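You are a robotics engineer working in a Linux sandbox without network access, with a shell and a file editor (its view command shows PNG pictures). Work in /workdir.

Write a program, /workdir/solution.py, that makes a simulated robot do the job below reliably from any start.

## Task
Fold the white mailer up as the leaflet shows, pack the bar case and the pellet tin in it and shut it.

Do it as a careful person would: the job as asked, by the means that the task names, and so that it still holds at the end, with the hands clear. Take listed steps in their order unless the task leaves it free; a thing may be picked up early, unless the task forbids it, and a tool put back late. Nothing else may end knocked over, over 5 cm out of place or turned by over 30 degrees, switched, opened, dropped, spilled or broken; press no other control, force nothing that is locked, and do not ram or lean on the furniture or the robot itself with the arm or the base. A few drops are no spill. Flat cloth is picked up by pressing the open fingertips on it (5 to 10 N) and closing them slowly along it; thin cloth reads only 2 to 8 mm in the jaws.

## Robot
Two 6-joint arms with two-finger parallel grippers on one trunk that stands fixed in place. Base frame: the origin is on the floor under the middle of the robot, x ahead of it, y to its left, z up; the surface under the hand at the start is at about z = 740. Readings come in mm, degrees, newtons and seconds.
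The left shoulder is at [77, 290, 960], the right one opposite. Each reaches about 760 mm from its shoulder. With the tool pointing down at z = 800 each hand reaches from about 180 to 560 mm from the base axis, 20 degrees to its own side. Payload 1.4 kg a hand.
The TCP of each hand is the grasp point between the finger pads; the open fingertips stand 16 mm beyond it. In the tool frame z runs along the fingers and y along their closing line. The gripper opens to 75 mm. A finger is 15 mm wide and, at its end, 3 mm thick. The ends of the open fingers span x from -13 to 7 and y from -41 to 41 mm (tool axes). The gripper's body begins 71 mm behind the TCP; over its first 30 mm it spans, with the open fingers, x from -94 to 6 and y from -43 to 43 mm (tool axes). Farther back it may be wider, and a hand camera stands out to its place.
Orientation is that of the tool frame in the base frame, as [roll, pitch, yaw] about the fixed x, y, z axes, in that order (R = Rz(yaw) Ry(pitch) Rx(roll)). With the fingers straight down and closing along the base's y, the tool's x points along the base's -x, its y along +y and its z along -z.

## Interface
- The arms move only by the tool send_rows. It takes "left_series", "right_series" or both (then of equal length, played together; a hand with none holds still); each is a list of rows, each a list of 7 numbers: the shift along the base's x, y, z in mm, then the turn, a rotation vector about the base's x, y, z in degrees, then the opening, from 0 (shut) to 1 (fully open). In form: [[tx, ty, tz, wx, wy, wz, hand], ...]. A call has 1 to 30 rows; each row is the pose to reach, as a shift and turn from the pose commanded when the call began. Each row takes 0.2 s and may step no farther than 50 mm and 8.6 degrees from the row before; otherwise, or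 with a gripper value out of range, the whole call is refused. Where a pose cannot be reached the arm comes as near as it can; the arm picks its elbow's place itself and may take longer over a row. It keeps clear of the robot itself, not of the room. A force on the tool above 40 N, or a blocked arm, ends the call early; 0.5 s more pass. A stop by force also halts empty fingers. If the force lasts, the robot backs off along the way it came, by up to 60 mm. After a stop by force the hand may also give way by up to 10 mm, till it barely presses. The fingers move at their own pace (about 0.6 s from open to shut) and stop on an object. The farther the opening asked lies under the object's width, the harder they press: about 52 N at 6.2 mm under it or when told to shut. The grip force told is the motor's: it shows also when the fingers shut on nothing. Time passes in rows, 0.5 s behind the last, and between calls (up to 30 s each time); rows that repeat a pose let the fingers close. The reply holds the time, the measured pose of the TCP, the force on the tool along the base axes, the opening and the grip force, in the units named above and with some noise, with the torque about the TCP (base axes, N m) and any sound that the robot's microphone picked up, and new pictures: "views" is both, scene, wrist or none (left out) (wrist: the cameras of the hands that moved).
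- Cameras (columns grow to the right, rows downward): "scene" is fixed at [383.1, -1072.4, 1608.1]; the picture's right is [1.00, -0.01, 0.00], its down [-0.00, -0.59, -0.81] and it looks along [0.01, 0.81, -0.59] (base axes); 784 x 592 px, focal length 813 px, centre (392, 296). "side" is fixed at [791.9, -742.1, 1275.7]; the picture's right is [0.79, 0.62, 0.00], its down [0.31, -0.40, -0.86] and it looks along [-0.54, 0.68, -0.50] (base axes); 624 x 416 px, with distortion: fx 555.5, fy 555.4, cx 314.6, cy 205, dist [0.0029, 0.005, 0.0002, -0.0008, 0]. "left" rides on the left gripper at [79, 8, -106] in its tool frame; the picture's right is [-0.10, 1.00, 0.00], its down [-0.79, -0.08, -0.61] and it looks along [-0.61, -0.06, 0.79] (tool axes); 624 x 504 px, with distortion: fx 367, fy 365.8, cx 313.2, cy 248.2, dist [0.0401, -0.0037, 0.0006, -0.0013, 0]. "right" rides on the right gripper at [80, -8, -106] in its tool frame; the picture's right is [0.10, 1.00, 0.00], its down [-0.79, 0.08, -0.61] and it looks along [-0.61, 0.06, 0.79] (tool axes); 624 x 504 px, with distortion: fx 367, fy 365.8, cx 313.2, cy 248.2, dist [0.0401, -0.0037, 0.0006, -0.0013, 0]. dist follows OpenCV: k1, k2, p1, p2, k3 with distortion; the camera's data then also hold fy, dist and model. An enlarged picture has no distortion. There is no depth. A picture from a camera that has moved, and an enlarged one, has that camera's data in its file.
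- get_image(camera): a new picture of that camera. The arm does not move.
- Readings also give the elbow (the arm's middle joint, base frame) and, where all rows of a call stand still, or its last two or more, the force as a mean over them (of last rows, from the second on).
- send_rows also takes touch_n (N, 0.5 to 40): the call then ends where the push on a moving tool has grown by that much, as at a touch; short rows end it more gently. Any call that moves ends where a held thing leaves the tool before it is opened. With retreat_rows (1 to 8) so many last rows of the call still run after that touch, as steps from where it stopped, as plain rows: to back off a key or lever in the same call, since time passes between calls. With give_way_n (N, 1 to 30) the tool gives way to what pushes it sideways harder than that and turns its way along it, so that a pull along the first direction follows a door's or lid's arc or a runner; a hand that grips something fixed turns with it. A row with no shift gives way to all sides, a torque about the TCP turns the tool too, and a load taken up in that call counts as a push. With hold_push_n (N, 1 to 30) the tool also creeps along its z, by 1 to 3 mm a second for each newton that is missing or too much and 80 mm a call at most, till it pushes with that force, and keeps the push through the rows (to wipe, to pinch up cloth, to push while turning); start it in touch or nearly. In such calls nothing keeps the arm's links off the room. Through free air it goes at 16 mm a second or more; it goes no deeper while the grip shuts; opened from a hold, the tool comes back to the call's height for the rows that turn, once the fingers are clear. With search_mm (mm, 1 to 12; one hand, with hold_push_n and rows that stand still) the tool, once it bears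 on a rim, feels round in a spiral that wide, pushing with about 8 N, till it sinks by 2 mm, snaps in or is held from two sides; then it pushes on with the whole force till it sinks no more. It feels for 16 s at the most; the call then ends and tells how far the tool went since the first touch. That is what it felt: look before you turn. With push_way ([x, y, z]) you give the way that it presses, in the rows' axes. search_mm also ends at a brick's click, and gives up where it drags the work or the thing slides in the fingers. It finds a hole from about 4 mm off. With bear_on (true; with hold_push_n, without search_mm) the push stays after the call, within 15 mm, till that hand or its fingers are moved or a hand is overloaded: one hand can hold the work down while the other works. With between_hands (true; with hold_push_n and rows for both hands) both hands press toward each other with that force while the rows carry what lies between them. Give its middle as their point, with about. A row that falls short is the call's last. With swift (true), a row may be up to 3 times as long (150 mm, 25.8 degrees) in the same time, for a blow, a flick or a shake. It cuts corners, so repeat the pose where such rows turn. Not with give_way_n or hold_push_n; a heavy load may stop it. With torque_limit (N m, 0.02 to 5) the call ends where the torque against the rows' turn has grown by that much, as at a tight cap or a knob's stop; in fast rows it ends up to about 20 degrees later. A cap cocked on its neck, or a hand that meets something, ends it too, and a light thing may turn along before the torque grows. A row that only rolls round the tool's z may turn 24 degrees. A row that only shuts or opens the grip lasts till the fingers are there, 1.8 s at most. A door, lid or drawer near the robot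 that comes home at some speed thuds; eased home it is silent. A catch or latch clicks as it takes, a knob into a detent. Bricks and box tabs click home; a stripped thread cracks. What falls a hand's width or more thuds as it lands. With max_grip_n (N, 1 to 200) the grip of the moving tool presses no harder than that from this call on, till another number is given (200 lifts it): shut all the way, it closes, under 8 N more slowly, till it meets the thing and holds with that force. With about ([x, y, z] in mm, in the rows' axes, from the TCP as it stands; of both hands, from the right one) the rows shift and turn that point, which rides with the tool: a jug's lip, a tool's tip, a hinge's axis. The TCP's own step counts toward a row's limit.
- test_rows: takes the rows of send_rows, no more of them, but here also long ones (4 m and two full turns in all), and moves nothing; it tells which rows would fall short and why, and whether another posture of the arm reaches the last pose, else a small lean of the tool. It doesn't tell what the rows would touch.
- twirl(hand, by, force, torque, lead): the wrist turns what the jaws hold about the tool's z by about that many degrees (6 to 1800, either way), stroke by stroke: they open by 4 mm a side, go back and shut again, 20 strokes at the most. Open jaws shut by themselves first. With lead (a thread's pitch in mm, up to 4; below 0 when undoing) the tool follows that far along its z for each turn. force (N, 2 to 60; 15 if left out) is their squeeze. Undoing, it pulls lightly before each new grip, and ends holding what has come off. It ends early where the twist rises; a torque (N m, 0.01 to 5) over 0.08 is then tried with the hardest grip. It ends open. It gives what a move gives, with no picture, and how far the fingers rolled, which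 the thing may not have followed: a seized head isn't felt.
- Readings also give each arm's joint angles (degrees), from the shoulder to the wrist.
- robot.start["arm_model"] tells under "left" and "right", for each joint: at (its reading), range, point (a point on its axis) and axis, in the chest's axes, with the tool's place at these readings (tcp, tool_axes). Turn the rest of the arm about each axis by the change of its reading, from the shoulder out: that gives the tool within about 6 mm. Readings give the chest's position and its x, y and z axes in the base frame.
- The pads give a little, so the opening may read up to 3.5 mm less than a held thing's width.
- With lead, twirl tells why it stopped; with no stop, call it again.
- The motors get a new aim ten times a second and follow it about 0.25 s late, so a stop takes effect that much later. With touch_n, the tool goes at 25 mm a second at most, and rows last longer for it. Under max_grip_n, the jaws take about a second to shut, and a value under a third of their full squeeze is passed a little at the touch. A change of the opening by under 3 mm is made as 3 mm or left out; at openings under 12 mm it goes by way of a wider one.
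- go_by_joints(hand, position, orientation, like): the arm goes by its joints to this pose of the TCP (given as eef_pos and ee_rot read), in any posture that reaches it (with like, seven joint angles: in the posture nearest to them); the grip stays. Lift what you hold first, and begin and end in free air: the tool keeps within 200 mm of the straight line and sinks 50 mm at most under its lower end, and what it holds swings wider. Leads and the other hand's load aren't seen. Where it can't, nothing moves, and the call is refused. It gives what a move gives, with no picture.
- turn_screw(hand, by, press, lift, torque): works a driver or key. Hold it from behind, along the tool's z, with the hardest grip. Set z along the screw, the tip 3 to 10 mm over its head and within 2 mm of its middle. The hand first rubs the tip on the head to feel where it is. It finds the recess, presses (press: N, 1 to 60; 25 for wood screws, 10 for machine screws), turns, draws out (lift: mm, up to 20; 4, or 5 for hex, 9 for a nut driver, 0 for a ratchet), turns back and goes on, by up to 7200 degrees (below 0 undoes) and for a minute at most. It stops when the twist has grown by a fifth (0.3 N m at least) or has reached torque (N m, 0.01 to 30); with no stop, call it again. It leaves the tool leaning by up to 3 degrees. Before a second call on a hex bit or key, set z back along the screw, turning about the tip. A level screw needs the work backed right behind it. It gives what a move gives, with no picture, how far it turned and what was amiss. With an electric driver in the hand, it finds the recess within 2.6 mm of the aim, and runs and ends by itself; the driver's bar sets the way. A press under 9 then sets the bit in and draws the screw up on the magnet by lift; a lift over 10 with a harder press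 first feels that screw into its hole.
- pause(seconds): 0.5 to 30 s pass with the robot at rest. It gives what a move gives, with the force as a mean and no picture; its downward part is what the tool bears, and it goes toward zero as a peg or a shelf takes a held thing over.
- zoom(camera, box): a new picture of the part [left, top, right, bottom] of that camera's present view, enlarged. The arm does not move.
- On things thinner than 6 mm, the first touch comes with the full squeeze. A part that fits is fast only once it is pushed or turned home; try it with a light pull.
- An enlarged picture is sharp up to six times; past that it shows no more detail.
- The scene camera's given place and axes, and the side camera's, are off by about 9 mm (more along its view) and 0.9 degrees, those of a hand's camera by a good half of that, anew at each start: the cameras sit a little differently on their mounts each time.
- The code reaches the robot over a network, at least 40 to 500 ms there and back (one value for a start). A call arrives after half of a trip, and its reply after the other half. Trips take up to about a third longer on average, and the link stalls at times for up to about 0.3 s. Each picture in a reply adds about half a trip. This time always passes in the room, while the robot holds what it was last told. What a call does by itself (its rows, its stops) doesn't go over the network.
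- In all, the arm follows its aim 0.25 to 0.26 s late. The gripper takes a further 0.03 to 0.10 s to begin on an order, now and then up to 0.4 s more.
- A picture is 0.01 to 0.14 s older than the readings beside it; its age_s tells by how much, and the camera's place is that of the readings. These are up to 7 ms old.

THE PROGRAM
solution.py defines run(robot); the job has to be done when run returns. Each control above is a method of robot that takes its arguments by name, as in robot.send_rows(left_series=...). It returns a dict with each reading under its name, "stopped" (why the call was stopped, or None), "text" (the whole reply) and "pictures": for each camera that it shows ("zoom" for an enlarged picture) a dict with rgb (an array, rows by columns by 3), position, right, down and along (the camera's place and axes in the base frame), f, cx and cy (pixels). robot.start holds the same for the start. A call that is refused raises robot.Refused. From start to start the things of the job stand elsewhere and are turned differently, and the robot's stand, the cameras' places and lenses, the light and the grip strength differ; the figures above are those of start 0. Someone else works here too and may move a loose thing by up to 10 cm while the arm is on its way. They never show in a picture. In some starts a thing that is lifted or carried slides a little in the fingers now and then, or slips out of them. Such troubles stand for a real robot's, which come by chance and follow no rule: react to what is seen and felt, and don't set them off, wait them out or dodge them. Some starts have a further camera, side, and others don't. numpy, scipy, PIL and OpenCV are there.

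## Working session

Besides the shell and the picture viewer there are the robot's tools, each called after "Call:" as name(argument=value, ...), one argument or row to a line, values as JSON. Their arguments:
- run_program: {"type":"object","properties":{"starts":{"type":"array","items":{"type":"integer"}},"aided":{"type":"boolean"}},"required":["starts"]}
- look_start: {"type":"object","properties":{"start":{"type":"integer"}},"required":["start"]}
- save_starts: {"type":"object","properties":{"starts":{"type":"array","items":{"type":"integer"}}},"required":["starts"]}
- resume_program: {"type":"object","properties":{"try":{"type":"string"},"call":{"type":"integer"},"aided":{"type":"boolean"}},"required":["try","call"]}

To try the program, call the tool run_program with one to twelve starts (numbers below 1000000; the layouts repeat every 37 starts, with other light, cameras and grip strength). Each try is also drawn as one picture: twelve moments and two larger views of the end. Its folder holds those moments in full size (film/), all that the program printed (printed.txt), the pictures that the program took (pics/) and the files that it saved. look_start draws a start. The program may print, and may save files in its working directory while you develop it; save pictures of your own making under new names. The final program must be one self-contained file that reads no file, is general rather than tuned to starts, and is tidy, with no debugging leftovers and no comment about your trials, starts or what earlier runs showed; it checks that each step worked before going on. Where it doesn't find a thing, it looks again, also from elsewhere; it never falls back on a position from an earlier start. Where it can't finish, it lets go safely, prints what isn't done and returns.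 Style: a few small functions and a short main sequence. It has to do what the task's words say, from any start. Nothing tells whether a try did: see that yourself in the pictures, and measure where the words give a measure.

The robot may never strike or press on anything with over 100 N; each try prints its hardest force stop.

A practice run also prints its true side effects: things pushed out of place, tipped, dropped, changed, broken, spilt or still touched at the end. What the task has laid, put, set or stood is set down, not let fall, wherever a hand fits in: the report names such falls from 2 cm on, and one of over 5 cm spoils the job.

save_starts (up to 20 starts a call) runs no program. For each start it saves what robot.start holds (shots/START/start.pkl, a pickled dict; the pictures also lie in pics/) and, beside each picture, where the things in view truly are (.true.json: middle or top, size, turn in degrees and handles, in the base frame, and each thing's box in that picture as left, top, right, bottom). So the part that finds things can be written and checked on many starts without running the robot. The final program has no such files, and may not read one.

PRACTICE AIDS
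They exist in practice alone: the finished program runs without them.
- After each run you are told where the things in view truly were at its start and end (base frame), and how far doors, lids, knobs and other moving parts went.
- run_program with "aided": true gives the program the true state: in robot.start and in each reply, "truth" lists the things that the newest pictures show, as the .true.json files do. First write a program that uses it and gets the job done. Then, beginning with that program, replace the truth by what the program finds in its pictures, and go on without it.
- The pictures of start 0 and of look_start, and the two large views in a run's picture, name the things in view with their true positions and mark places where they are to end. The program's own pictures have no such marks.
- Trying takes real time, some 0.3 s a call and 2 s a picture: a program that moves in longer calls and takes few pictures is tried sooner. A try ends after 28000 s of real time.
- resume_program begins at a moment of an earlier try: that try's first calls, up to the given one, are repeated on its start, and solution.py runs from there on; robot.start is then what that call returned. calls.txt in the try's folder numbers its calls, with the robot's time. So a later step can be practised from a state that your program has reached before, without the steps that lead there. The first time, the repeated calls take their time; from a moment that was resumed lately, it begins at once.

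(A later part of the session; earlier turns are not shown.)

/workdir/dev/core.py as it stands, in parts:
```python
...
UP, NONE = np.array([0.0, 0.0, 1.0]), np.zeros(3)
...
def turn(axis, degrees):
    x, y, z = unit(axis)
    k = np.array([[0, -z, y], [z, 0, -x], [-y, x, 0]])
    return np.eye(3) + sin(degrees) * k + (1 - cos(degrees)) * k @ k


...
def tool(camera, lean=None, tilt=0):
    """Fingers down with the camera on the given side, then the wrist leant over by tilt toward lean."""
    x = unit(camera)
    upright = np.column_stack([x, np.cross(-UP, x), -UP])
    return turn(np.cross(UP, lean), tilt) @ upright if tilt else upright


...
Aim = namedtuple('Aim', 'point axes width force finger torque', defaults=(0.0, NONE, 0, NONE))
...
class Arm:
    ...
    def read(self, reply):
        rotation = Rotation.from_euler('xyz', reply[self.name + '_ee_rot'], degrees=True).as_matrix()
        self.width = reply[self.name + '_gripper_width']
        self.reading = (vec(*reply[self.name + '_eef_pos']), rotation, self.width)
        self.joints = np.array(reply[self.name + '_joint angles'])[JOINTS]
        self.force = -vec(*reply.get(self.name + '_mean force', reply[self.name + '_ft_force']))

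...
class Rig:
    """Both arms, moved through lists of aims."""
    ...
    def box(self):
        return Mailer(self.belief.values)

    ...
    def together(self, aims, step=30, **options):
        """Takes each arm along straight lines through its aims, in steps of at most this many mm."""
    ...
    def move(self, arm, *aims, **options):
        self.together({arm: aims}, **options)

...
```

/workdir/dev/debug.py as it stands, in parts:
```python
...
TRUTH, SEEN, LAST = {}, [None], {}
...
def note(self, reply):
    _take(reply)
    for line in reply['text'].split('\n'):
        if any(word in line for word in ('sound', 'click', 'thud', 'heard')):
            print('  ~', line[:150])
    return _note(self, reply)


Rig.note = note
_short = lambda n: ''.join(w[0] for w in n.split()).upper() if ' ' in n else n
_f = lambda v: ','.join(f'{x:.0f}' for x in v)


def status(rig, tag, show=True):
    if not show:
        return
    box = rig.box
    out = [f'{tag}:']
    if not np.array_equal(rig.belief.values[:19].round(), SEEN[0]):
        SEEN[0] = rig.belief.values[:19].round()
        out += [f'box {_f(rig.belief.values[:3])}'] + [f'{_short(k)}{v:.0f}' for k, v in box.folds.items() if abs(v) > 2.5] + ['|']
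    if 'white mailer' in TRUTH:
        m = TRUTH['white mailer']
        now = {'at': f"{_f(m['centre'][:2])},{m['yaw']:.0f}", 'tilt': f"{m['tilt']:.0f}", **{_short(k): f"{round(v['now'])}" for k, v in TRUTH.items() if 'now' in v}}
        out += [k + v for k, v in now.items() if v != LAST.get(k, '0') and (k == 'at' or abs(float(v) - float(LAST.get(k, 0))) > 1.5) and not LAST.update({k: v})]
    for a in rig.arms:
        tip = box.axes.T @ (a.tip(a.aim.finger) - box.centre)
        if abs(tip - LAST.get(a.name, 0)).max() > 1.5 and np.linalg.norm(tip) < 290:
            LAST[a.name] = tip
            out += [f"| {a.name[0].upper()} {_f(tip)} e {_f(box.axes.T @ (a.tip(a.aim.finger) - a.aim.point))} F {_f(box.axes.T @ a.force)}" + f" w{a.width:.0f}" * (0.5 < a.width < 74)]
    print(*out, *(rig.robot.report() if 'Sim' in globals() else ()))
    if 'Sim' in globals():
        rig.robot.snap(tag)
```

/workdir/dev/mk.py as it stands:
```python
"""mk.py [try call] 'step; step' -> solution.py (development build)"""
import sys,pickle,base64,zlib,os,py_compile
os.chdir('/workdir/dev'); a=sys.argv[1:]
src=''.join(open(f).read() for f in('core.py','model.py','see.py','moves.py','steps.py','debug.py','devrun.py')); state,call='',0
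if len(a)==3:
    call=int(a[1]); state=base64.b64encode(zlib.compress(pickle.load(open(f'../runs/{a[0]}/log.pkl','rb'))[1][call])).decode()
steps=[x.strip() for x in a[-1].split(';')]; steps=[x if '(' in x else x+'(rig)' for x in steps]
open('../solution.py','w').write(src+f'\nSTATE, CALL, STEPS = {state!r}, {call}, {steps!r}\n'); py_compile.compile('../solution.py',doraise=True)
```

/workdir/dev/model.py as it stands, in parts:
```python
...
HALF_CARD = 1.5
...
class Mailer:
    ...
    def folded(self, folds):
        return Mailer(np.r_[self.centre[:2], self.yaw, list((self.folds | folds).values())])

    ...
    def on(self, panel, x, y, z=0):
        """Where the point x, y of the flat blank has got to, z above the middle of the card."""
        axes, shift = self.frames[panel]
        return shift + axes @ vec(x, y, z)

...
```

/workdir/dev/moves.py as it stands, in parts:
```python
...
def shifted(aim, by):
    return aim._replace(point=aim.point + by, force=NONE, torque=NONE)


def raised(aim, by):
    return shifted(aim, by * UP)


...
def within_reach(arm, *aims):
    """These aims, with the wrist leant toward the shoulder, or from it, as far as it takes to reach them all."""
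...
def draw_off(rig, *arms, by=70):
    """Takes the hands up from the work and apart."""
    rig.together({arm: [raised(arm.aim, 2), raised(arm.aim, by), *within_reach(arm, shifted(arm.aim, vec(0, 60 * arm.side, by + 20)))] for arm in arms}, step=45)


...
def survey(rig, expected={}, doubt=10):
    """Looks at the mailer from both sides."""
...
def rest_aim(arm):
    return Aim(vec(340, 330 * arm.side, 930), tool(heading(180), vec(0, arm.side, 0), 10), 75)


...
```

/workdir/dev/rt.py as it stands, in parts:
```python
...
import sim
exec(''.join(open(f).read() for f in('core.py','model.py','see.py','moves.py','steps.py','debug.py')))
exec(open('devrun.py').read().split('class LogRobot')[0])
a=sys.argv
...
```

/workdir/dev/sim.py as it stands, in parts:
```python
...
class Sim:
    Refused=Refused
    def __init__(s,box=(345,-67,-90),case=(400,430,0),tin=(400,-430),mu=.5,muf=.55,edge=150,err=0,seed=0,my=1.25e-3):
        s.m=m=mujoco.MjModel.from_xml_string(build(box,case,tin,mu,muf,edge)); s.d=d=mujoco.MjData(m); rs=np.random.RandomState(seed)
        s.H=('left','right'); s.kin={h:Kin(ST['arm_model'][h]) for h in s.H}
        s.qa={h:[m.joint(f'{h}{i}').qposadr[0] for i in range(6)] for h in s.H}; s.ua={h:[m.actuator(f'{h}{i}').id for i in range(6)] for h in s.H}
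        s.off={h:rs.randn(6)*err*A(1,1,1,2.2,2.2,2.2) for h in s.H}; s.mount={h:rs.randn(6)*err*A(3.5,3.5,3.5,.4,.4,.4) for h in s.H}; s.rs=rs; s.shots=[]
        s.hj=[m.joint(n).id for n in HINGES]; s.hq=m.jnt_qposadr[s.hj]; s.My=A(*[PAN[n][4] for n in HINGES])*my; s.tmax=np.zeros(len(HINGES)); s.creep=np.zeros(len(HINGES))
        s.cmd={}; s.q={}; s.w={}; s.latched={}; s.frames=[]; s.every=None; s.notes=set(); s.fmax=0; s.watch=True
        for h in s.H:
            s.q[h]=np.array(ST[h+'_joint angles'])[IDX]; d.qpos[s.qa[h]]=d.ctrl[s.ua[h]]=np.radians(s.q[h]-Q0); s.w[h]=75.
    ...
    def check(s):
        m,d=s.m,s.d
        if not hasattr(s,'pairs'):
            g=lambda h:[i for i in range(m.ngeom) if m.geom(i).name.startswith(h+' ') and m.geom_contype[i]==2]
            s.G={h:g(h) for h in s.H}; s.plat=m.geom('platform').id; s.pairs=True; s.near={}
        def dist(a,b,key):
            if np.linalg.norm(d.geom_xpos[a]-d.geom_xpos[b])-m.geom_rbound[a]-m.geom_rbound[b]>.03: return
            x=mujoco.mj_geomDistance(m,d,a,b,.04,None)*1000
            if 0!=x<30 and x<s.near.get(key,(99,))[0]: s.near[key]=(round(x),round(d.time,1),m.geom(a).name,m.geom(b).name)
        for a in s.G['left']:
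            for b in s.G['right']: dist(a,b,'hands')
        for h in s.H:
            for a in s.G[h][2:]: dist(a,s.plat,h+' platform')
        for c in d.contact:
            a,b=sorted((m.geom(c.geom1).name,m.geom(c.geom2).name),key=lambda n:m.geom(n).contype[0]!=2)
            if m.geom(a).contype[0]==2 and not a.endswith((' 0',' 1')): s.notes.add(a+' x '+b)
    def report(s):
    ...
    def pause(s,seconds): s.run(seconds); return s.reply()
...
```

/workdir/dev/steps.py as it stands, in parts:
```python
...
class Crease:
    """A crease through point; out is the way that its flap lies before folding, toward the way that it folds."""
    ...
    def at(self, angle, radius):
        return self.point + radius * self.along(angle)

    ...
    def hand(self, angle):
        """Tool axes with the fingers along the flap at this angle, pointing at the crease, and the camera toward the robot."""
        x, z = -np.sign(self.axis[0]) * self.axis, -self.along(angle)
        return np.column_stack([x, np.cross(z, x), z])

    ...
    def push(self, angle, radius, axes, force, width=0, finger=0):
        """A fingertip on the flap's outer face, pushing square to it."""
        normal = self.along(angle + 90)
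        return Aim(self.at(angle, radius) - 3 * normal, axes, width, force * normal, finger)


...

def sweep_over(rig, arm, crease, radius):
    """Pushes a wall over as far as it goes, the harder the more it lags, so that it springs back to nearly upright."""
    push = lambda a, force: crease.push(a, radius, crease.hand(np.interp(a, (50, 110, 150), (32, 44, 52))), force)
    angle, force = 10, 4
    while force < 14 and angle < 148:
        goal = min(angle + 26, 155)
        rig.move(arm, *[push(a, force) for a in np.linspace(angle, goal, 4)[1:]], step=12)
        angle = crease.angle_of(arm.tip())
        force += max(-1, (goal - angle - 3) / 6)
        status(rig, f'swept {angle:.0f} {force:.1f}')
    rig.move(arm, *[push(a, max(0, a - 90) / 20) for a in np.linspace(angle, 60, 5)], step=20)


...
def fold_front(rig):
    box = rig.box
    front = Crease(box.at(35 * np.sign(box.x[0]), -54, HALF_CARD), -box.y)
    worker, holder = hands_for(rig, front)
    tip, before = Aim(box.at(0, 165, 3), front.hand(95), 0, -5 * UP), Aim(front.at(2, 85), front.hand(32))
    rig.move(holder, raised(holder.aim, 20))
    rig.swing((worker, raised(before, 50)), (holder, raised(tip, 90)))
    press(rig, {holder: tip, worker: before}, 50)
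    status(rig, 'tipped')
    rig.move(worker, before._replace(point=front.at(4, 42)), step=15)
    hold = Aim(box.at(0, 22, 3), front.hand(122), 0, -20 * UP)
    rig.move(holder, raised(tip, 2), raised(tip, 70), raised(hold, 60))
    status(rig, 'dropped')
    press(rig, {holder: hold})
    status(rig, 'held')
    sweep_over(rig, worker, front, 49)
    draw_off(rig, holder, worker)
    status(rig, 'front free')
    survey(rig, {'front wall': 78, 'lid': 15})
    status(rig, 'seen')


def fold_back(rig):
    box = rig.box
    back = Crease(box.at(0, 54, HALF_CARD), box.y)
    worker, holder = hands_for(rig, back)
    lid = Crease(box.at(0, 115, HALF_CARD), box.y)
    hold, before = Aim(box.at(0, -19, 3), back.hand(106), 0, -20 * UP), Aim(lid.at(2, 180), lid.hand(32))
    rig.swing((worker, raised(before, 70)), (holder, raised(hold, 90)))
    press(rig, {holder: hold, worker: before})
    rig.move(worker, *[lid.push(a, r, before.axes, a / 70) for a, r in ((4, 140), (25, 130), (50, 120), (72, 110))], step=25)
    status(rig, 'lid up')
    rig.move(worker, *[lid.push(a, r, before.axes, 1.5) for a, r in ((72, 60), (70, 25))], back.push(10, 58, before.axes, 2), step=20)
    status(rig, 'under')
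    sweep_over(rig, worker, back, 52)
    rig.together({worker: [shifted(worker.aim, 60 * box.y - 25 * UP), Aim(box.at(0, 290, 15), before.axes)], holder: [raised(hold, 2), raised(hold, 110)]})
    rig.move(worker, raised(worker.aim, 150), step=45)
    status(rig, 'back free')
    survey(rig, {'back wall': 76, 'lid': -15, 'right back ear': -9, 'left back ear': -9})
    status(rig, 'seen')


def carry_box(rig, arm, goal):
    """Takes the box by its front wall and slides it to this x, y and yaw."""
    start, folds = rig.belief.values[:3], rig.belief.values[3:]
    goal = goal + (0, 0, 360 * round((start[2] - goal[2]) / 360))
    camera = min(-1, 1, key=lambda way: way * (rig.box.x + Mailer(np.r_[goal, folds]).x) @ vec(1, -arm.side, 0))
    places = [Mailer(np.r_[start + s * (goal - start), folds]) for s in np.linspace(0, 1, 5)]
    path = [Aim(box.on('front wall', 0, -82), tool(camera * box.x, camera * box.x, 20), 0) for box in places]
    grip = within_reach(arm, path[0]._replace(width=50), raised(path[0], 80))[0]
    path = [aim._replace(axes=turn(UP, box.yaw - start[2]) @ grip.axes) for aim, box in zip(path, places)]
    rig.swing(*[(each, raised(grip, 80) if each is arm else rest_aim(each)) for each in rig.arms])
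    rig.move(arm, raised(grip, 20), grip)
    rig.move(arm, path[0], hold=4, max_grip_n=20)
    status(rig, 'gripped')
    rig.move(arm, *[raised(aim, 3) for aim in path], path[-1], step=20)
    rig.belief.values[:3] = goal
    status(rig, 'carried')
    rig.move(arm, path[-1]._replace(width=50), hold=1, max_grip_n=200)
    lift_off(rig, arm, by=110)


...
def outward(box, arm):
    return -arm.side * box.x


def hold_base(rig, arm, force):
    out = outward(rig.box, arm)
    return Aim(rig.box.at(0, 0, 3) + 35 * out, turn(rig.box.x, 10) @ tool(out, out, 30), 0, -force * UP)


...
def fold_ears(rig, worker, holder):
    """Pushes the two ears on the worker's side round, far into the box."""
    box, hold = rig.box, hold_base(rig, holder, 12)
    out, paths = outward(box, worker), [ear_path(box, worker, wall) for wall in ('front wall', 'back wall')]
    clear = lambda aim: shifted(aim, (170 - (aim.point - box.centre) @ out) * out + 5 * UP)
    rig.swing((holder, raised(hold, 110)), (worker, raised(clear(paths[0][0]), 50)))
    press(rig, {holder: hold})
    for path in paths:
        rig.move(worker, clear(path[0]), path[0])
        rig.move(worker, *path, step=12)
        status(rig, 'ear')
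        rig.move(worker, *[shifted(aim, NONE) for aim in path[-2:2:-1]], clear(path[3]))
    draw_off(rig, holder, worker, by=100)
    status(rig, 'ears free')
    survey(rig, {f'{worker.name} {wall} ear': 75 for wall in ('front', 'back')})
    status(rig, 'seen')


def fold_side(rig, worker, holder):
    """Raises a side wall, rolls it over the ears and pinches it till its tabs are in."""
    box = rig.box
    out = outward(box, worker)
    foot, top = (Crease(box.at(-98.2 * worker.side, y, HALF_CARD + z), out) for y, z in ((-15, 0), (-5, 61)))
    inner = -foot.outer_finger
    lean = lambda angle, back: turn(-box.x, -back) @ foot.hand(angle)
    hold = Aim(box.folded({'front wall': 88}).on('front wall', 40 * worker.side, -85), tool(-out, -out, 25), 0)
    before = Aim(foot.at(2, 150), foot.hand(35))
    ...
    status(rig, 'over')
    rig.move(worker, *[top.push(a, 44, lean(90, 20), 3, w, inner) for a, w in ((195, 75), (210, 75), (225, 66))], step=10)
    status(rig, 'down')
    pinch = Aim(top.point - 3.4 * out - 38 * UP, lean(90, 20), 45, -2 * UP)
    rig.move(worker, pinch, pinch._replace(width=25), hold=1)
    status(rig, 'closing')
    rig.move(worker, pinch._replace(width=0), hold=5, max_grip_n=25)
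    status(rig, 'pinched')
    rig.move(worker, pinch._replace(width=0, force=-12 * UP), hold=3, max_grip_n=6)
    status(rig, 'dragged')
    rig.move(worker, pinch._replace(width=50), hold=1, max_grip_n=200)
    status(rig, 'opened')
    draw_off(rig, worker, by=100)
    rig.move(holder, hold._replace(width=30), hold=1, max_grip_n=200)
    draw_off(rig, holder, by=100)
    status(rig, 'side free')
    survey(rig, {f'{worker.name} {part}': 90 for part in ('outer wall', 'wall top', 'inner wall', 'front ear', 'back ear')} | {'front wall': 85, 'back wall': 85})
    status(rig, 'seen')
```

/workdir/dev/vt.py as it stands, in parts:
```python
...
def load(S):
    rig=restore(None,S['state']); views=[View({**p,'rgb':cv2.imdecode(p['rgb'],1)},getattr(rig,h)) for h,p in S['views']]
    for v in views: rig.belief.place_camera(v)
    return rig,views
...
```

```bash
cd /workdir/dev; export OMP_NUM_THREADS=1; python3 - <<'E'
s=open('steps.py').read()
s=s.replace('''    rig.swing(*[(each, raised(grip, 80) if each is arm else rest_aim(each)) for each in rig.arms])
    rig.move(arm, raised(grip, 20), grip)
''','''    above = within_reach(arm, shifted(grip, 30 * rig.box.y + 215 * UP))[0]
    rig.swing(*[(each, above if each is arm else rest_aim(each)) for each in rig.arms])
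    rig.move(arm, raised(grip, 80), raised(grip, 20), grip, step=40)
''')
open('steps.py','w').write(s)
s=open('sim.py').read()
s=s.replace("if m.geom(a).contype[0]==2 and not a.endswith((' 0',' 1')): s.notes.add(a+' x '+b)","if m.geom(a).contype[0]==2 and (s.free or not a.endswith((' 0',' 1'))): s.notes.add('SWING '*s.free+a+' x '+b)")
s=s.replace("    Refused=Refused\n","    Refused=Refused; free=False\n")
open('sim.py','w').write(s)
s=open('debug.py').read()
s=s.replace("Rig.note = note\n","""Rig.note = note
if 'Sim' in globals():
    _swing = Rig.swing

    def swing(self, *pairs):
        self.robot.free = True
        _swing(self, *pairs)
        self.robot.free = False
    Rig.swing = swing
""")
open('debug.py','w').write(s)
E
python3 rt.py 388,-36,0,front_wall=78,back_wall=80,lid=-12 x 'face_box' | cut -c1-250;python3 rt.py 410,60,180,front_wall=78,back_wall=85,lid=0 x 'face_box' | cut -c1-250
python3 mk.py 022_start25 97 'survey(rig,{"back wall":76,"lid":-15}); face_box; fold_ears(rig,rig.right,rig.left); fold_side(rig,rig.right,rig.left)'
```

```text
gripped: box 388,-36,0 FW78 BW80 lid-12 | at389,-38,-0 FW89 BW77 lid-12 | L -1,-56,24 e -1,4,-5 F -2,2,-0 w3
carried: box 360,0,-90 FW78 BW80 lid-12 | at357,-2,-90 tilt3 FW86 BW75 | L 0,-58,29 e 0,2,0 F -1,-0,-2 w3
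seen: box 355,-2,-90 FW76 BW78 lid-13 | tilt0 FW78 BW78
gripped: box 410,60,180 FW78 BW85 | at411,63,-180 FW92 BW84 | R 1,-56,24 e 1,4,-5 F 2,2,-0 w3
carried: box 360,0,270 FW78 BW85 | at356,2,-90 tilt3 FW90 BW81 | R -1,-57,30 e -1,3,1 F 1,-0,-2 w3
seen: box 355,3,270 FW78 BW84 | tilt0 FW78 BW84
```

Call:
resume_program(
  try="022_start25",
  call=97,
  aided=true,
)

```text
start 25: the program ran to its end; ended at 284 s after 43 calls; force stops 0; side effects: none; picture: runs/023_start25/film.png
truly, at the start (base frame, mm): white mailer middle [407.0, -8.0, 741.0], turned -83.0 degrees; bar case middle [676.0, 225.0, 748.0], turned 100.0 degrees; white mailer inside top [411.0, -7.0, 743.0], turned -83.0 degrees; pellet tin middle [322.0, -237.0, 748.0], turned -14.0 degrees; white mailer right front ear middle [339.0, -135.0, 741.0], turned to -0.0 degrees (shut 90.0, open 0.0); white mailer front wall middle [324.0, -18.0, 741.0], turned to 0.0 degrees (shut 90.0, open 0.0); white mailer right outer wall middle [423.0, -136.0, 741.0], turned to -0.0 degrees (shut 90.0, open 0.0); white mailer right wall top middle [427.0, -169.0, 741.0], turned to 0.0 degrees (shut 90.0, open 0.0); white mailer right inner wall middle [431.0, -202.0, 741.0], turned to 0.0 degrees (shut 90.0, open 0.0); white mailer right back ear middle [504.0, -116.0, 741.0], turned to 0.0 degrees (shut 90.0, open 0.0); white mailer back wall middle [492.0, 2.0, 741.0], turned to -0.0 degrees (shut 90.0, open 0.0); white mailer left front ear middle [311.0, 100.0, 741.0], turned to -0.0 degrees (shut 90.0, open 0.0); white mailer left outer wall middle [392.0, 120.0, 741.0], turned to -0.0 degrees (shut 90.0, open 0.0); white mailer right lid wing middle [587.0, -96.0, 741.0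], turned to 0.0 degrees (shut 90.0, open 0.0); white mailer left wall top middle [388.0, 154.0, 741.0], turned to 0.0 degrees (shut 90.0, open 0.0); white mailer left back ear middle [476.0, 120.0, 741.0], turned to 0.0 degrees (shut 90.0, open 0.0)
truly, at the end (base frame, mm): white mailer middle [357.0, 9.0, 741.0], turned -90.0 degrees; bar case middle [387.0, 473.0, 748.0], turned 137.0 degrees; white mailer inside top [361.0, 9.0, 743.0], turned -90.0 degrees; pellet tin middle [388.0, -483.0, 748.0], turned -57.0 degrees; white mailer right lid wing middle [466.0, -100.0, 841.0], turned to 0.0 degrees (shut 90.0, open 0.0); white mailer left lid wing middle [464.0, 119.0, 841.0], turned to 0.0 degrees (shut 90.0, open 0.0); white mailer right inner wall middle [358.0, -105.0, 812.0], turned to 62.0 degrees (shut 90.0, open 0.0); white mailer right wall top middle [358.0, -129.0, 792.0], turned to 34.2 degrees (shut 90.0, open 0.0); white mailer tuck flap middle [511.0, 10.0, 905.0], turned to -1.3 degrees (shut 90.0, open 0.0); white mailer right back ear middle [401.0, -90.0, 777.0], turned to 80.1 degrees (shut 90.0, open 0.0); white mailer lid middle [465.0, 9.0, 841.0], turned to -13.3 degrees (shut 90.0, open 0.0); white mailer right outer wall middle [358.0, -109.0, 765.0], turned to 50.0 degrees (shut 90.0, open 0.0); white mailer left back ear middle [425.0, 128.0, 767.0], turned to -8.2 degrees (shut 90.0, open 0.0); white mailer right front ear middle [321.0, -89.0, 775.0], turned to 84.4 degrees (shut 90.0, open 0.0); white mailer left front ear middle [294.0, 127.0, 770.0], turned to -6.3 degrees (shut 90.0, open 0.0); white mailer left wall top middle [357.0, 172.0, 742.0], turned to -0.0 degrees (shut 90.0, open 0.0)
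truly, parts that move: white mailer right front ear turns from 90 (shut) to 0 (open) degrees: -0 at the start, -6.3 to 163.7 on the way, 84.4 at the end; white mailer front wall turns from 90 (shut) to 0 (open) degrees: 0 at the start, 0 to 90.7 on the way, 78.5 at the end; white mailer right outer wall turns from 90 (shut) to 0 (open) degrees: -0 at the start, -0 to 89.2 on the way, 50 at the end; white mailer right wall top turns from 90 (shut) to 0 (open) degrees: 0 at the start, 0 to 68.7 on the way, 34.2 at the end; white mailer right inner wall turns from 90 (shut) to 0 (open) degrees: 0 at the start, 0 to 110.2 on the way, 62 at the end; white mailer right back ear turns from 90 (shut) to 0 (open) degrees: 0 at the start, -23 to 155.8 on the way, 80.1 at the end; white mailer back wall turns from 90 (shut) to 0 (open) degrees: -0 at the start, -0 to 145.3 on the way, 67.7 at the end; white mailer left front ear turns from 90 (shut) to 0 (open) degrees: -0 at the start, -6.3 to -0 on the way, -6.3 at the end
merits [292, 222]: box 388,-36,360 FW80 BW118 lid-55 RFE-5 LFE-3 | at394,-37,0 lid-14 FW78 BW81 LFE-6 RFE-6 LBE-8 RBE-8
== 100 survey(rig,{"back wall":76,"lid":-15})
gripped: box 388,-37,360 FW79 BW84 lid-8 RFE-7 LFE-6 LBE3 | at394,-36,0 FW89 BW78 | L -0,-57,24 e -0,2,-5 F 0,-0,-0 w2
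carried: box 360,0,270 FW79 BW84 lid-8 RFE-7 LFE-6 LBE3 | at362,2,-90 tilt4 FW85 | L 1,-59,29 e 1,1,0 F -0,0,-0 w2
seen: box 357,4,270 FW78 BW77 lid-13 RFE-6 RBE-3 LFE-6 | tilt0 FW78
== 109 face_box(rig)
ear: FW68 RFE164 | L -36,-5,5 e -1,-5,2 F 3,4,-20 | R 61,-50,19 e -2,-12,-4 F -0,-2,1
ear: BW66 RFE84 RBE156 | R 63,45,26 e 0,7,3 F -2,2,0
ears free: RBE80 | L -97,-3,122 e -2,-3,-1 F -0,-0,-1 | R 230,28,144 e -0,1,-0 F 1,1,-0
merits [355, 249]:
seen: box 357,3,270 FW68 BW67 lid-15 RFE85 RBE81 LFE-6 |
== 121 fold_ears(rig,rig.right,rig.left)
lifted: at358,2,-90 tilt16 FW74 | L -40,-57,62 e 0,-2,-0 F 0,0,1 w2 | R 250,-12,9 e 2,3,2 F 0,1,-0
under: at357,10,-89 tilt0 FW91 BW68 ROW3 RWT2 RIW2 | L -47,-63,29 e -7,-8,-3 F 2,0,-16 w2 | R 208,-12,2 e 5,3,-3 F -2,-0,1
up: RFE89 RBE84 ROW78 RWT7 RIW6 | R 101,-14,108 e -4,1,2 F -0,-1,1
over: RBE93 ROW87 RWT69 RIW26 | R 50,-7,67 e -3,-2,2 F 0,0,-4
down: RBE89 RWT49 RIW91 | R 59,-4,39 e -6,1,6 F 2,1,-5 w66
closing: at357,9,-90 ROW89 RWT41 RIW109 | R 78,-1,31 e -17,4,6 F 0,1,-4 w28
pinched: RWT39
dragged:
opened: RIW104 | R 79,-0,28 e -15,5,4 F 1,0,-3 w50
side free: FW78 RFE84 RBE80 ROW50 RWT34 RIW62 | L -100,-57,155 e -0,-2,3 F -0,-1,-1 w30 | R 155,-7,142 e 0,-2,-2 F 1,-1,0 w50
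merits [331, 302]:
seen: box 352,8,270 FW79 BW68 lid-14 RFE93 RBE87 ROW50 RWT64 RIW85 LFE-7 |
== 140 fold_side(rig,rig.right,rig.left)
```

```bash
cd /workdir/dev; export OMP_NUM_THREADS=1; cat > lg.py <<'E'
"""lg.py try from to : readings of a try"""
import pickle,sys,numpy as np
L=pickle.load(open(f'/workdir/runs/{sys.argv[1]}/log.pkl','rb'))[0]
for n,k,r,c in L:
    if int(sys.argv[2])<=c<=int(sys.argv[3]) and n=='send_rows':
        print(c,*[f"{h[0]} {np.round(r[h+'_eef_pos'])} w{r[h+'_gripper_width']} g{r[h+'_grip_force']} F{np.round(r[h+'_ft_force'])}" for h in('left','right') if h+'_series' in k],{a:b for a,b in k.items() if 'series' not in a} or '')
E
python3 lg.py 023_start25 127 136; ls ../runs/023_start25/film; sed -n '127,138p' ../runs/023_start25/calls.txt | tr '\n' ';'
```

```text
127 l [300.  53. 785.] w2.5 g28.6 F[-0.  2. 16.] 
128 r [ 344. -108.  862.] w0.0 g38.0 F[ 1. -0. -1.] 
129 r [349. -84. 824.] w74.9 g0.2 F[0. 0. 4.] 
130 r [352. -88. 795.] w66.2 g0.6 F[-1.  2.  5.] 
131 r [355. -74. 787.] w28.4 g34.2 F[ 0. -1.  4.] 
132 r [355. -74. 787.] w28.6 g24.6 F[-1. -0.  7.] {'max_grip_n': 25}
133 r [354. -73. 786.] w31.1 g8.9 F[-0.  1. 15.] {'max_grip_n': 6}
134 r [355. -76. 784.] w50.2 g0.2 F[-0.  1.  3.] {'max_grip_n': 200}
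135 r [ 350. -151.  899.] w50.2 g0.0 F[2. 1. 0.] 
136 l [301.  51. 783.] w30.2 g0.1 F[ 0. -0.  0.] {'max_grip_n': 200}
00_143s.png
01_153s.png
02_161s.png
03_170s.png
04_180s.png
05_191s.png
06_216s.png
07_229s.png
08_244s.png
09_257s.png
10_272s.png
11_284s.png
127 259.2 s send_rows;128 262.0 s send_rows;129 264.2 s send_rows;130 266.2 s send_rows;131 268.2 s send_rows;132 270.1 s send_rows;133 271.9 s send_rows;134 273.9 s send_rows;135 275.8 s send_rows;136 277.2 s send_rows;137 279.4 s send_rows;138 282.8 s send_rows;
```

View /workdir/runs/023_start25/film.png

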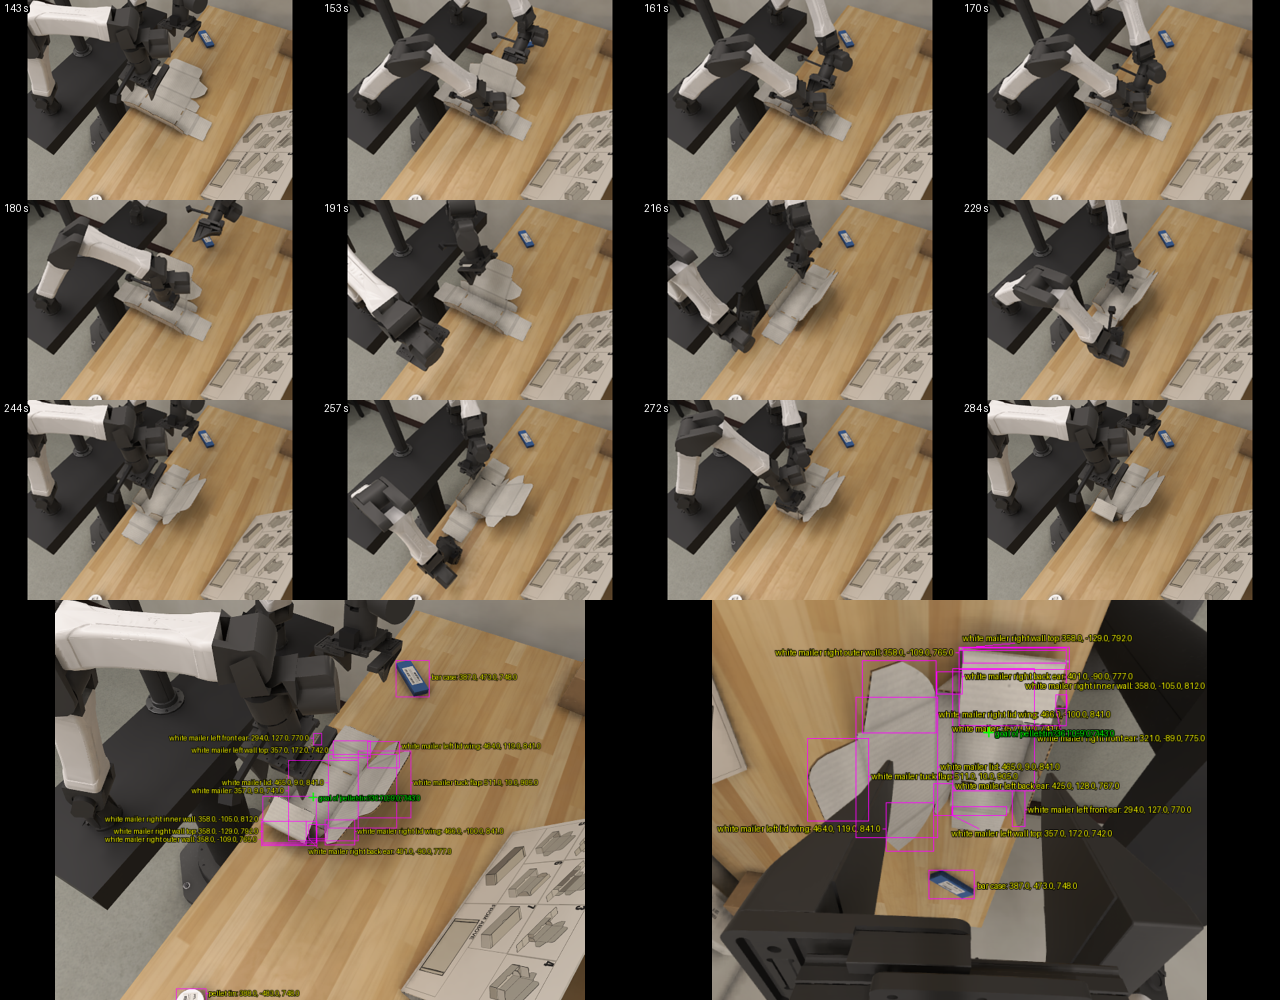

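```bash
cd /workdir/dev; export OMP_NUM_THREADS=1; python3 - <<'E'
s=open('steps.py').read()
s=s.replace('''def sweep_over(rig, arm, crease, radius):''','''def sweep_over(rig, arm, crease, radius, waits=1):''')
s=s.replace('''        force += max(-1, (goal - angle - 3) / 6)
        status(rig, f'swept {angle:.0f} {force:.1f}')
''','''        force += max(-1, (goal - angle - 3) / 4)
    status(rig, f'swept {angle:.0f} {force:.1f}')
    rig.move(arm, push(150, 18))
    for _ in range(waits):
        rig.note(rig.robot.pause(seconds=30))
        status(rig, 'held')
''').replace("while force < 14 and angle < 148:","while force < 12 and angle < 140:").replace('sweep_over(rig, worker, back, 52)','sweep_over(rig, worker, back, 52, 2)')
s=s.replace('''    draw_off(rig, holder, worker, by=100)
    status(rig, 'ears free')''','''    behind = lambda angle, beside: Aim(box.folded({'back wall': angle}).on('lid', -beside * worker.side, 165, -4), tool(-out, out, 55))
    rig.move(worker, behind(95, 190), behind(55, 190), behind(55, 100), step=45)
    rig.move(worker, *[behind(a, 100)._replace(force=-box.y) for a in (70, 82, 93)])
    status(rig, 'righted')
    rig.move(worker, behind(85, 100), behind(75, 110), behind(70, 190))
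    draw_off(rig, holder, worker, by=100)
    status(rig, 'ears free')''')
s=s.replace('''    rig.move(worker, pinch._replace(width=0, force=-12 * UP), hold=3, max_grip_n=6)
    status(rig, 'dragged')
''','')
open('steps.py','w').write(s)
s=open('debug.py').read()
s=s.replace("if abs(tip - LAST.get(a.name, 0)).max() > 1.5 and np.linalg.norm(tip) < 290:\n            LAST[a.name] = tip","if abs(np.r_[tip, a.width] - LAST.get(a.name, 0)).max() > 1.5 and np.linalg.norm(tip) < 290:\n            LAST[a.name] = np.r_[tip, a.width]")
open('debug.py','w').write(s)
E
python3 rt.py 360,0,-90,front_wall=84,back_wall=84,lid=-12 ears1 'fold_ears(rig,R,L)' | cut -c1-250; python3 rt.py ears1 side1 'fold_side(rig,R,L)' | cut -c1-200
```

```text
ear: box 360,0,-90 FW84 BW84 lid-12 | at360,0,-90 FW71 BW82 lid-12 RFE156 | L -36,-1,6 e -1,-1,3 F 1,0,-19 | R 65,-41,22 e 2,-3,-1 F -4,-5,0
ear: FW84 BW70 RFE83 RBE155 | R 66,45,25 e 3,7,1 F -4,5,-3 right rail x right lid wing
righted: BW92 lid-5 RBE83 RLW6 | R 100,62,112 e 0,-0,0 F -2,-5,1 left j5 x tuck flap
ears free: BW82 lid-12 RLW0 | L -96,1,124 e -1,1,1 F -2,-3,-0 left j5 x tuck flap
merits [368, 318]:
seen: box 358,-0,-90 FW82 BW82 lid-13 RFE84 RBE83 |
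lifted: box 358,-0,-90 FW82 BW82 lid-13 RFE84 RBE83 | at357,-2,-90 tilt18 FW72 BW80 lid-13 RFE83 RBE83 | L -40,-54,64 e 0,1,2 F 1,-0,1 w3 | R 248,-16,6 e 0,-1,-1 F 1,2,-1
under: at357,1,-89 tilt0 FW90 BW82 ROW6 RWT4 RIW3 | L -42,-57,30 e -2,-2,-3 F 1,-1,-13 w3 | R 205,-15,3 e 2,0,-2 F -3,-2,2
up: RFE89 RBE89 ROW85 | R 103,-16,108 e -2,-1,1 F -1,-4,0
over: ROW90 RWT78 RIW18 | R 55,-16,63 e 2,-11,-2 F -4,3,-4 ('hands', (24, 56.0, 'left finger1 2', 'right finger1 2'))
down: ROW88 RIW71 | R 69,-12,31 e 4,-7,-3 F 3,1,-5 w66 ('hands', (24, 56.4, 'left finger1 2', 'right finger1 2'))
closing: RWT81 RIW79 | R 87,-9,23 e -8,-4,-2 F -0,2,-2 w25 ('hands', (25, 59.4, 'left j5', 'right j5'))
pinched: ROW90 RWT83 RIW98 | R 95,-9,22 e -0,-4,-2 F -1,1,-3 w10 ('hands', (25, 59.6, 'left j5', 'right j5'))
opened: RWT81 | R 95,-10,20 e 0,-5,-4 F -0,0,-1 w50 ('hands', (26, 61.4, 'left j5', 'right j5'))
side free: at350,3,-89 | L -101,-54,153 e -1,1,1 F -2,-2,-1 w30 | R 156,-5,145 e 1,-0,1 F 1,-2,-1 w50 ('hands', (26, 62.6, 'left j5', 'right j5'))
merits [359, 323]: BW84
seen: box 349,2,-89 FW87 BW84 lid-15 TF4 RFE82 RBE81 ROW85 RWT95 RIW92 |
```

```bash
cd /workdir/dev; export OMP_NUM_THREADS=1; sed -i 's/turn(rig.box.x, 10) @ tool(out, out, 30)/turn(rig.box.x, 18) @ tool(out, out, 30)/' steps.py; python3 rt.py 360,0,-90,front_wall=84,back_wall=84,lid=-12 ears1 'fold_ears(rig,R,L)' | cut -c1-250 | grep -n " x \|platform\|hands"; python3 mk.py 020_start25 60 'fold_front; fold_back; face_box; fold_ears(rig,rig.right,rig.left); fold_side(rig,rig.right,rig.left)'
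```

```text
2:ear: FW84 BW70 RFE83 RBE155 | R 66,45,25 e 3,7,1 F -4,5,-3 right rail x right lid wing
```

Call:
resume_program(
  try="020_start25",
  call=60,
  aided=true,
)

```text
start 25: the program ran to its end; ended at 376 s after 81 calls; force stops 0; side effects: none; picture: runs/024_start25/film.png
truly, at the start (base frame, mm): white mailer middle [407.0, -8.0, 741.0], turned -83.0 degrees; bar case middle [676.0, 225.0, 748.0], turned 100.0 degrees; white mailer inside top [411.0, -7.0, 743.0], turned -83.0 degrees; pellet tin middle [322.0, -237.0, 748.0], turned -14.0 degrees; white mailer right front ear middle [339.0, -135.0, 741.0], turned to -0.0 degrees (shut 90.0, open 0.0); white mailer front wall middle [324.0, -18.0, 741.0], turned to 0.0 degrees (shut 90.0, open 0.0); white mailer right outer wall middle [423.0, -136.0, 741.0], turned to -0.0 degrees (shut 90.0, open 0.0); white mailer right wall top middle [427.0, -169.0, 741.0], turned to 0.0 degrees (shut 90.0, open 0.0); white mailer right inner wall middle [431.0, -202.0, 741.0], turned to 0.0 degrees (shut 90.0, open 0.0); white mailer right back ear middle [504.0, -116.0, 741.0], turned to 0.0 degrees (shut 90.0, open 0.0); white mailer back wall middle [492.0, 2.0, 741.0], turned to -0.0 degrees (shut 90.0, open 0.0); white mailer left front ear middle [311.0, 100.0, 741.0], turned to -0.0 degrees (shut 90.0, open 0.0); white mailer left outer wall middle [392.0, 120.0, 741.0], turned to -0.0 degrees (shut 90.0, open 0.0); white mailer right lid wing middle [587.0, -96.0, 741.0], turned to 0.0 degrees (shut 90.0, open 0.0); white mailer left wall top middle [388.0, 154.0, 741.0], turned to 0.0 degrees (shut 90.0, open 0.0); white mailer left back ear middle [476.0, 120.0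, 741.0], turned to 0.0 degrees (shut 90.0, open 0.0)
truly, at the end (base frame, mm): white mailer middle [356.0, 8.0, 741.0], turned -90.0 degrees; bar case middle [387.0, 473.0, 748.0], turned 137.0 degrees; white mailer inside top [360.0, 8.0, 743.0], turned -90.0 degrees; pellet tin middle [388.0, -483.0, 748.0], turned -57.0 degrees; white mailer right lid wing middle [441.0, -100.0, 850.0], turned to 1.4 degrees (shut 90.0, open 0.0); white mailer left lid wing middle [441.0, 118.0, 850.0], turned to 0.0 degrees (shut 90.0, open 0.0); white mailer tuck flap middle [474.0, 9.0, 921.0], turned to -1.3 degrees (shut 90.0, open 0.0); white mailer right inner wall middle [357.0, -103.0, 811.0], turned to 63.0 degrees (shut 90.0, open 0.0); white mailer right wall top middle [357.0, -129.0, 792.0], turned to 35.2 degrees (shut 90.0, open 0.0); white mailer lid middle [441.0, 9.0, 850.0], turned to -15.3 degrees (shut 90.0, open 0.0); white mailer right back ear middle [392.0, -88.0, 774.0], turned to 85.6 degrees (shut 90.0, open 0.0); white mailer left back ear middle [419.0, 127.0, 769.0], turned to -13.2 degrees (shut 90.0, open 0.0); white mailer right outer wall middle [357.0, -109.0, 765.0], turned to 50.5 degrees (shut 90.0, open 0.0); white mailer right front ear middle [326.0, -88.0, 771.0], turned to 86.9 degrees (shut 90.0, open 0.0); white mailer left front ear middle [292.0, 125.0, 771.0], turned to -22.5 degrees (shut 90.0, open 0.0); white mailer left wall top middle [355.0, 171.0, 742.0], turned to -0.0 degrees (shut 90.0, open 0.0)
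truly, parts that move: white mailer right front ear turns from 90 (shut) to 0 (open) degrees: -0 at the start, -44.1 to 169.2 on the way, 86.9 at the end; white mailer front wall turns from 90 (shut) to 0 (open) degrees: 0 at the start, 0 to 150.8 on the way, 90.2 at the end; white mailer right outer wall turns from 90 (shut) to 0 (open) degrees: -0 at the start, -0.1 to 90.1 on the way, 50.5 at the end; white mailer right wall top turns from 90 (shut) to 0 (open) degrees: 0 at the start, 0 to 68.2 on the way, 35.2 at the end; white mailer right inner wall turns from 90 (shut) to 0 (open) degrees: 0 at the start, 0 to 114.8 on the way, 63 at the end; white mailer right back ear turns from 90 (shut) to 0 (open) degrees: 0 at the start, -27.6 to 166.1 on the way, 85.6 at the end; white mailer back wall turns from 90 (shut) to 0 (open) degrees: -0 at the start, -0.3 to 146.3 on the way, 81 at the end; white mailer left front ear turns from 90 (shut) to 0 (open) degrees: -0 at the start, -44.1 to -0 on the way, -22.5 at the end
-1,-22 | R 35,-97,2 e 0,-1,-3 F -0,0,2
swept 142 5.5: at393,-35,0 FW137 RFE-3 LFE-3 | R 38,-11,35 e 3,1,8 F 2,4,-6
held: FW151 RFE-44 LFE-44 | R 38,-4,25 e 3,9,-4 F -1,5,-11
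front free: FW90 RFE-23 LFE-23 | L -2,82,94 e -1,-0,1 F -1,1,1 | R 34,-138,132 e -2,3,-0 F 2,-1,-0
merits [311, 311]: | R 4,-108,254 e 1,-0,-1 F -1,0,-0
seen: box 388,-34,360 FW91 lid14 | | R 0,-113,254 e 1,-0,-1 F -1,0,-0
== 79 fold_front(rig)
lid up: BW12 FW83 lid53 | L 0,156,108 e 0,4,2 F -1,-3,-1 | R -1,-18,1 e -1,1,-2 F 0,0,-21
under: at393,-36,0 BW5 lid51 | L 2,117,13 e 2,6,4 F 0,-2,-0
swept 141 10.8: at393,-37,0 BW139 RBE-7 LBE-7 lid-40 | L 1,5,41 e 1,-3,15 F 2,-6,-11
held: BW145 RBE-24 LBE-24 lid-50 | L -0,0,35 e -0,-10,5 F -0,-5,-13
held: FW81 RBE-28 LBE-28 lid-52
back free: BW84 RBE-13 LBE-13 lid-20 | R -0,-17,112 e -0,2,-1 F -1,0,-0
merits [310, 232]: | R -1,-100,254 e -1,2,-1 F 1,0,-0
seen: box 388,-36,360 FW82 BW83 lid-20 RBE-13 RLW3 LBE-13 | | R -1,-98,254 e -1,2,-1 F 1,0,-0
== 99 fold_back(rig)
gripped: at393,-36,0 BW81 FW89 | L -4,-58,26 e -4,0,-3 F 0,-0,-0 w2
carried: box 360,0,270 FW82 BW83 lid-20 RBE-13 RLW3 LBE-13 | at362,0,-91 tilt2 | L -0,-59,28 e -0,-1,-2 F 0,0,-1 w2
seen: box 357,2,270 FW87 BW81 lid-21 RBE-14 LBE-14 | at362,0,-90 tilt0
== 108 face_box(rig)
ear: FW79 RFE169 | L -34,-4,5 e 1,-4,2 F 4,3,-22 | R 62,-50,22 e -1,-12,-2 F 0,-1,-0
ear: BW70 RBE166 RFE87 | R 62,48,23 e -1,10,-0 F -1,2,0
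righted: BW92 RBE86 lid-6 RLW6 | R 99,67,107 e -1,-3,-1 F -1,-2,1
ears free: BW85 lid-14 RLW2 | L -96,-3,123 e -1,-3,-0 F -1,-1,1
merits [342, 274]:
seen: box 357,2,270 FW78 BW85 lid-15 RFE87 RBE86 LBE-14 |
== 123 fold_ears(rig,rig.right,rig.left)
lifted: at356,0,-91 tilt16 BW80 FW74 | L -41,-59,61 e -1,-4,-2 F 0,2,1 w2 | R 250,-13,9 e 2,2,2 F -0,1,-2
under: at356,9,-90 tilt0 FW91 ROW3 RWT2 RIW2 | L -49,-64,28 e -9,-9,-4 F 2,-0,-14 w2 | R 208,-12,3 e 5,3,-2 F -2,0,0
up: ROW78 RFE89 RWT7 RIW6 | R 100,-14,109 e -4,1,3 F -0,-1,1
over: ROW90 RBE90 RWT53 RIW43 | R 48,-8,66 e -6,-3,1 F 0,0,-3
down: RWT68 RIW92 | R 68,-7,33 e 3,-2,-1 F 1,-1,-3 w66
closing: RWT65 RIW103 | R 84,-6,23 e -10,-1,-1 F 2,-0,-2 w26
pinched: RIW115 | R 86,-5,23 e -9,-0,-1 F 2,-0,-1 w9
opened: at356,8,-90 RWT57 RIW100 | R 87,-5,23 e -8,0,-2 F 1,-0,-1 w50
side free: ROW50 RBE86 RFE87 RWT35 RIW63 | L -98,-56,153 e 2,-1,1 F -1,-2,0 w30 | R 155,-5,144 e 0,0,-0 F 1,-1,-0 w50
merits [317, 241]:
seen: box 351,10,270 FW90 BW81 lid-16 RFE88 RBE87 ROW50 RWT40 RIW60 LBE-14 |
== 141 fold_side(rig,rig.right,rig.left)
```

```bash
cd /workdir/dev; export OMP_NUM_THREADS=1; python3 - <<'E'
s=open('steps.py').read()
s=s.replace("def sweep_over(rig, arm, crease, radius, waits=1):","def sweep_over(rig, arm, crease, radius, most):")
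s=s.replace('''    rig.move(arm, push(150, 18))
    for _ in range(waits):
        rig.note(rig.robot.pause(seconds=30))
        status(rig, 'held')
''','''    rig.move(arm, push(148, 12), push(153, most), step=12)
    rig.robot.pause(seconds=25)
    status(rig, 'held')
''').replace('sweep_over(rig, worker, back, 52, 2)','sweep_over(rig, worker, back, 52, 27)').replace('sweep_over(rig, worker, front, 49)','sweep_over(rig, worker, front, 49, 18)')
a=s.index("    behind = lambda"); b=s.index("    draw_off(rig, holder, worker, by=100)\n    status(rig, 'ears free')")
s=s[:a]+s[b:]
a=s.index('def fold_side')
s=s[:a]+'''def right_back_wall(rig, arm):
    """Nudges the back wall upright, by the lid's wing, so that its ear goes under the side wall's top."""
    box, out = rig.box, outward(rig.box, arm)
    behind = lambda angle, beside: Aim(box.folded({'back wall': angle}).on('lid', -beside * arm.side, 165, -4), tool(-out, out, 55))
    rig.swing((arm, behind(60, 260)))
    rig.move(arm, behind(60, 100), *[behind(a, 100)._replace(force=-box.y) for a in (72, 84, 96)], step=40)
    status(rig, 'righted')
    rig.move(arm, behind(86, 100), behind(76, 110), step=10)
    rig.move(arm, behind(70, 260), step=45)


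def fold_side(rig, worker, holder):
    """Raises a side wall, rolls it over the ears and pinches it till its tabs are in."""
    box = rig.box
    out = outward(box, worker)
    foot, top = (Crease(box.at(-98.2 * worker.side, y, HALF_CARD + z), out) for y, z in ((-15, 0), (-5, 61)))
    inner = -foot.outer_finger
    lean = lambda angle, back: turn(-box.x, -back) @ foot.hand(angle)
    hold = Aim(box.folded({'front wall': 88}).on('front wall', 40 * worker.side, -85), tool(-out, -out, 25), 0)
    before = Aim(foot.at(2, 150), foot.hand(35))
    lift = lambda angles: [foot.push(a, 105, lean(35 + a / 4, a / 5), 1.4, 0, inner) for a in angles]
    rig.swing((holder, raised(hold._replace(width=50), 80)), (worker, raised(before, 50)))
    rig.together({holder: [raised(hold._replace(width=50), z) for z in (20, 0)], worker: [raised(before, z) for z in (20, 0)]})
    rig.move(holder, hold, hold=4, max_grip_n=30)
    rig.move(holder, raised(hold, 28), step=10)
    rig.move(worker, before._replace(point=foot.at(2, 105)), step=20)
    rig.move(holder, hold, hold._replace(force=-12 * UP), step=10)
    status(rig, 'under')
    rig.move(worker, *lift((15, 30, 45, 20)), raised(before._replace(point=foot.at(8, 170)), 0), step=30)
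    right_back_wall(rig, worker)
    rig.swing((worker, raised(before, 20)))
    rig.move(worker, raised(before, 4), before._replace(point=foot.at(5, 105)))
    status(rig, 'under')
    rig.move(worker, *lift((15, 30, 50, 70, 88)), step=20)
    status(rig, 'up')
    rig.move(worker, *[top.push(a, r, lean(h, 20), f, w, inner) for a, r, f, h, w in (
        (95, 32, 2, 60, 10), (110, 28, 4, 65, 20), (135, 26, 5, 75, 40), (160, 26, 5, 85, 65), (180, 28, 5, 90, 75))], step=15)
    status(rig, 'over')
    rig.move(worker, *[top.push(a, r, lean(90, 20), 3.5, w, inner) for a, r, w in ((195, 36, 75), (210, 42, 75), (225, 44, 66))], step=10)
    status(rig, 'down')
    pinch = Aim(top.point - 3.4 * out - 38 * UP, lean(90, 20), 45, -2 * UP)
    rig.move(worker, pinch, pinch._replace(width=25), hold=1)
    status(rig, 'closing')
    rig.move(worker, pinch._replace(width=0), hold=5, max_grip_n=25)
    status(rig, 'pinched')
    rig.move(worker, pinch._replace(width=0, force=-25 * UP), hold=3, max_grip_n=8)
    status(rig, 'dragged')
    rig.move(worker, pinch._replace(width=0), pinch._replace(width=50), hold=1, max_grip_n=200)
    status(rig, 'opened')
    draw_off(rig, worker, by=100)
    rig.move(holder, hold, hold._replace(width=30), hold=1, max_grip_n=200)
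    draw_off(rig, holder, by=100)
    status(rig, 'side free')
    survey(rig, {f'{worker.name} {part}': 90 for part in ('outer wall', 'wall top', 'inner wall', 'front ear', 'back ear')} | {'front wall': 85, 'back wall': 85})
    status(rig, 'seen')
'''
open('steps.py','w').write(s)
E
python3 rt.py 360,0,-90,front_wall=88,back_wall=88,lid=-20 ears1 'fold_ears(rig,R,L)' | tail -1| cut -c1-250; python3 rt.py ears1 side1 'fold_side(rig,R,L)' | cut -c1-200
```

```text
seen: box 358,1,-90 FW86 BW86 lid-21 RFE84 RBE75 |
under: box 358,1,-90 FW86 BW86 lid-21 RFE84 RBE75 | at356,2,-89 FW90 BW85 lid-21 RFE83 RBE2 ROW3 RWT6 RIW6 | L -43,-57,30 e -3,-2,-3 F 1,-0,-14 w3 | R 206,-14,2 e 3,1,-3 F -3,-2,2
righted: BW101 lid-17 ROW0 RWT28 RIW0 | R 100,61,108 e -0,-4,-1 F -2,-4,1 SWING left finger-1 0 x front wall SWING left finger-1 1 x front wall SWING left finger1 0 x front wall SWING left finger1 1 x
under: BW86 lid-21 | R 201,-16,11 e -1,-1,0 F -2,-3,1 SWING left finger-1 0 x front wall SWING left finger-1 1 x front wall SWING left finger1 0 x front wall SWING left finger1 1 x front wall
up: | R 99,-16,110 e -6,-1,4 F 0,-3,-0
over: | R 82,-19,50 e 12,-14,-15 F -3,2,0
down: | R 88,-17,21 e 23,-12,-13 F 0,-1,-2 w66
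closing: | R 102,-12,18 e 7,-7,-6 F -3,2,-1 w25 ('hands', (28, 70.0, 'left j5', 'right j5'))
pinched: RFE89 | R 95,-11,18 e 0,-6,-6 F -1,2,-0 w3 ('hands', (26, 70.6, 'left j5', 'right j5'))
dragged: ('hands', (26, 72.0, 'left j5', 'right j5'))
opened: RFE86 | R 96,-11,18 e 1,-6,-6 F -1,1,0 w50 ('hands', (26, 73.8, 'left j5', 'right j5'))
side free: FW88 RFE83 | L -101,-54,153 e -1,1,1 F -2,-2,-1 w30 | R 156,-5,145 e 2,-0,1 F 1,-2,-1 w50 ('hands', (26, 75.8, 'left j5', 'right j5'))
merits [336, 318]:
seen: box 354,2,-89 FW86 BW86 lid-21 RFE85 RBE78 RWT65 RIW80 |
```

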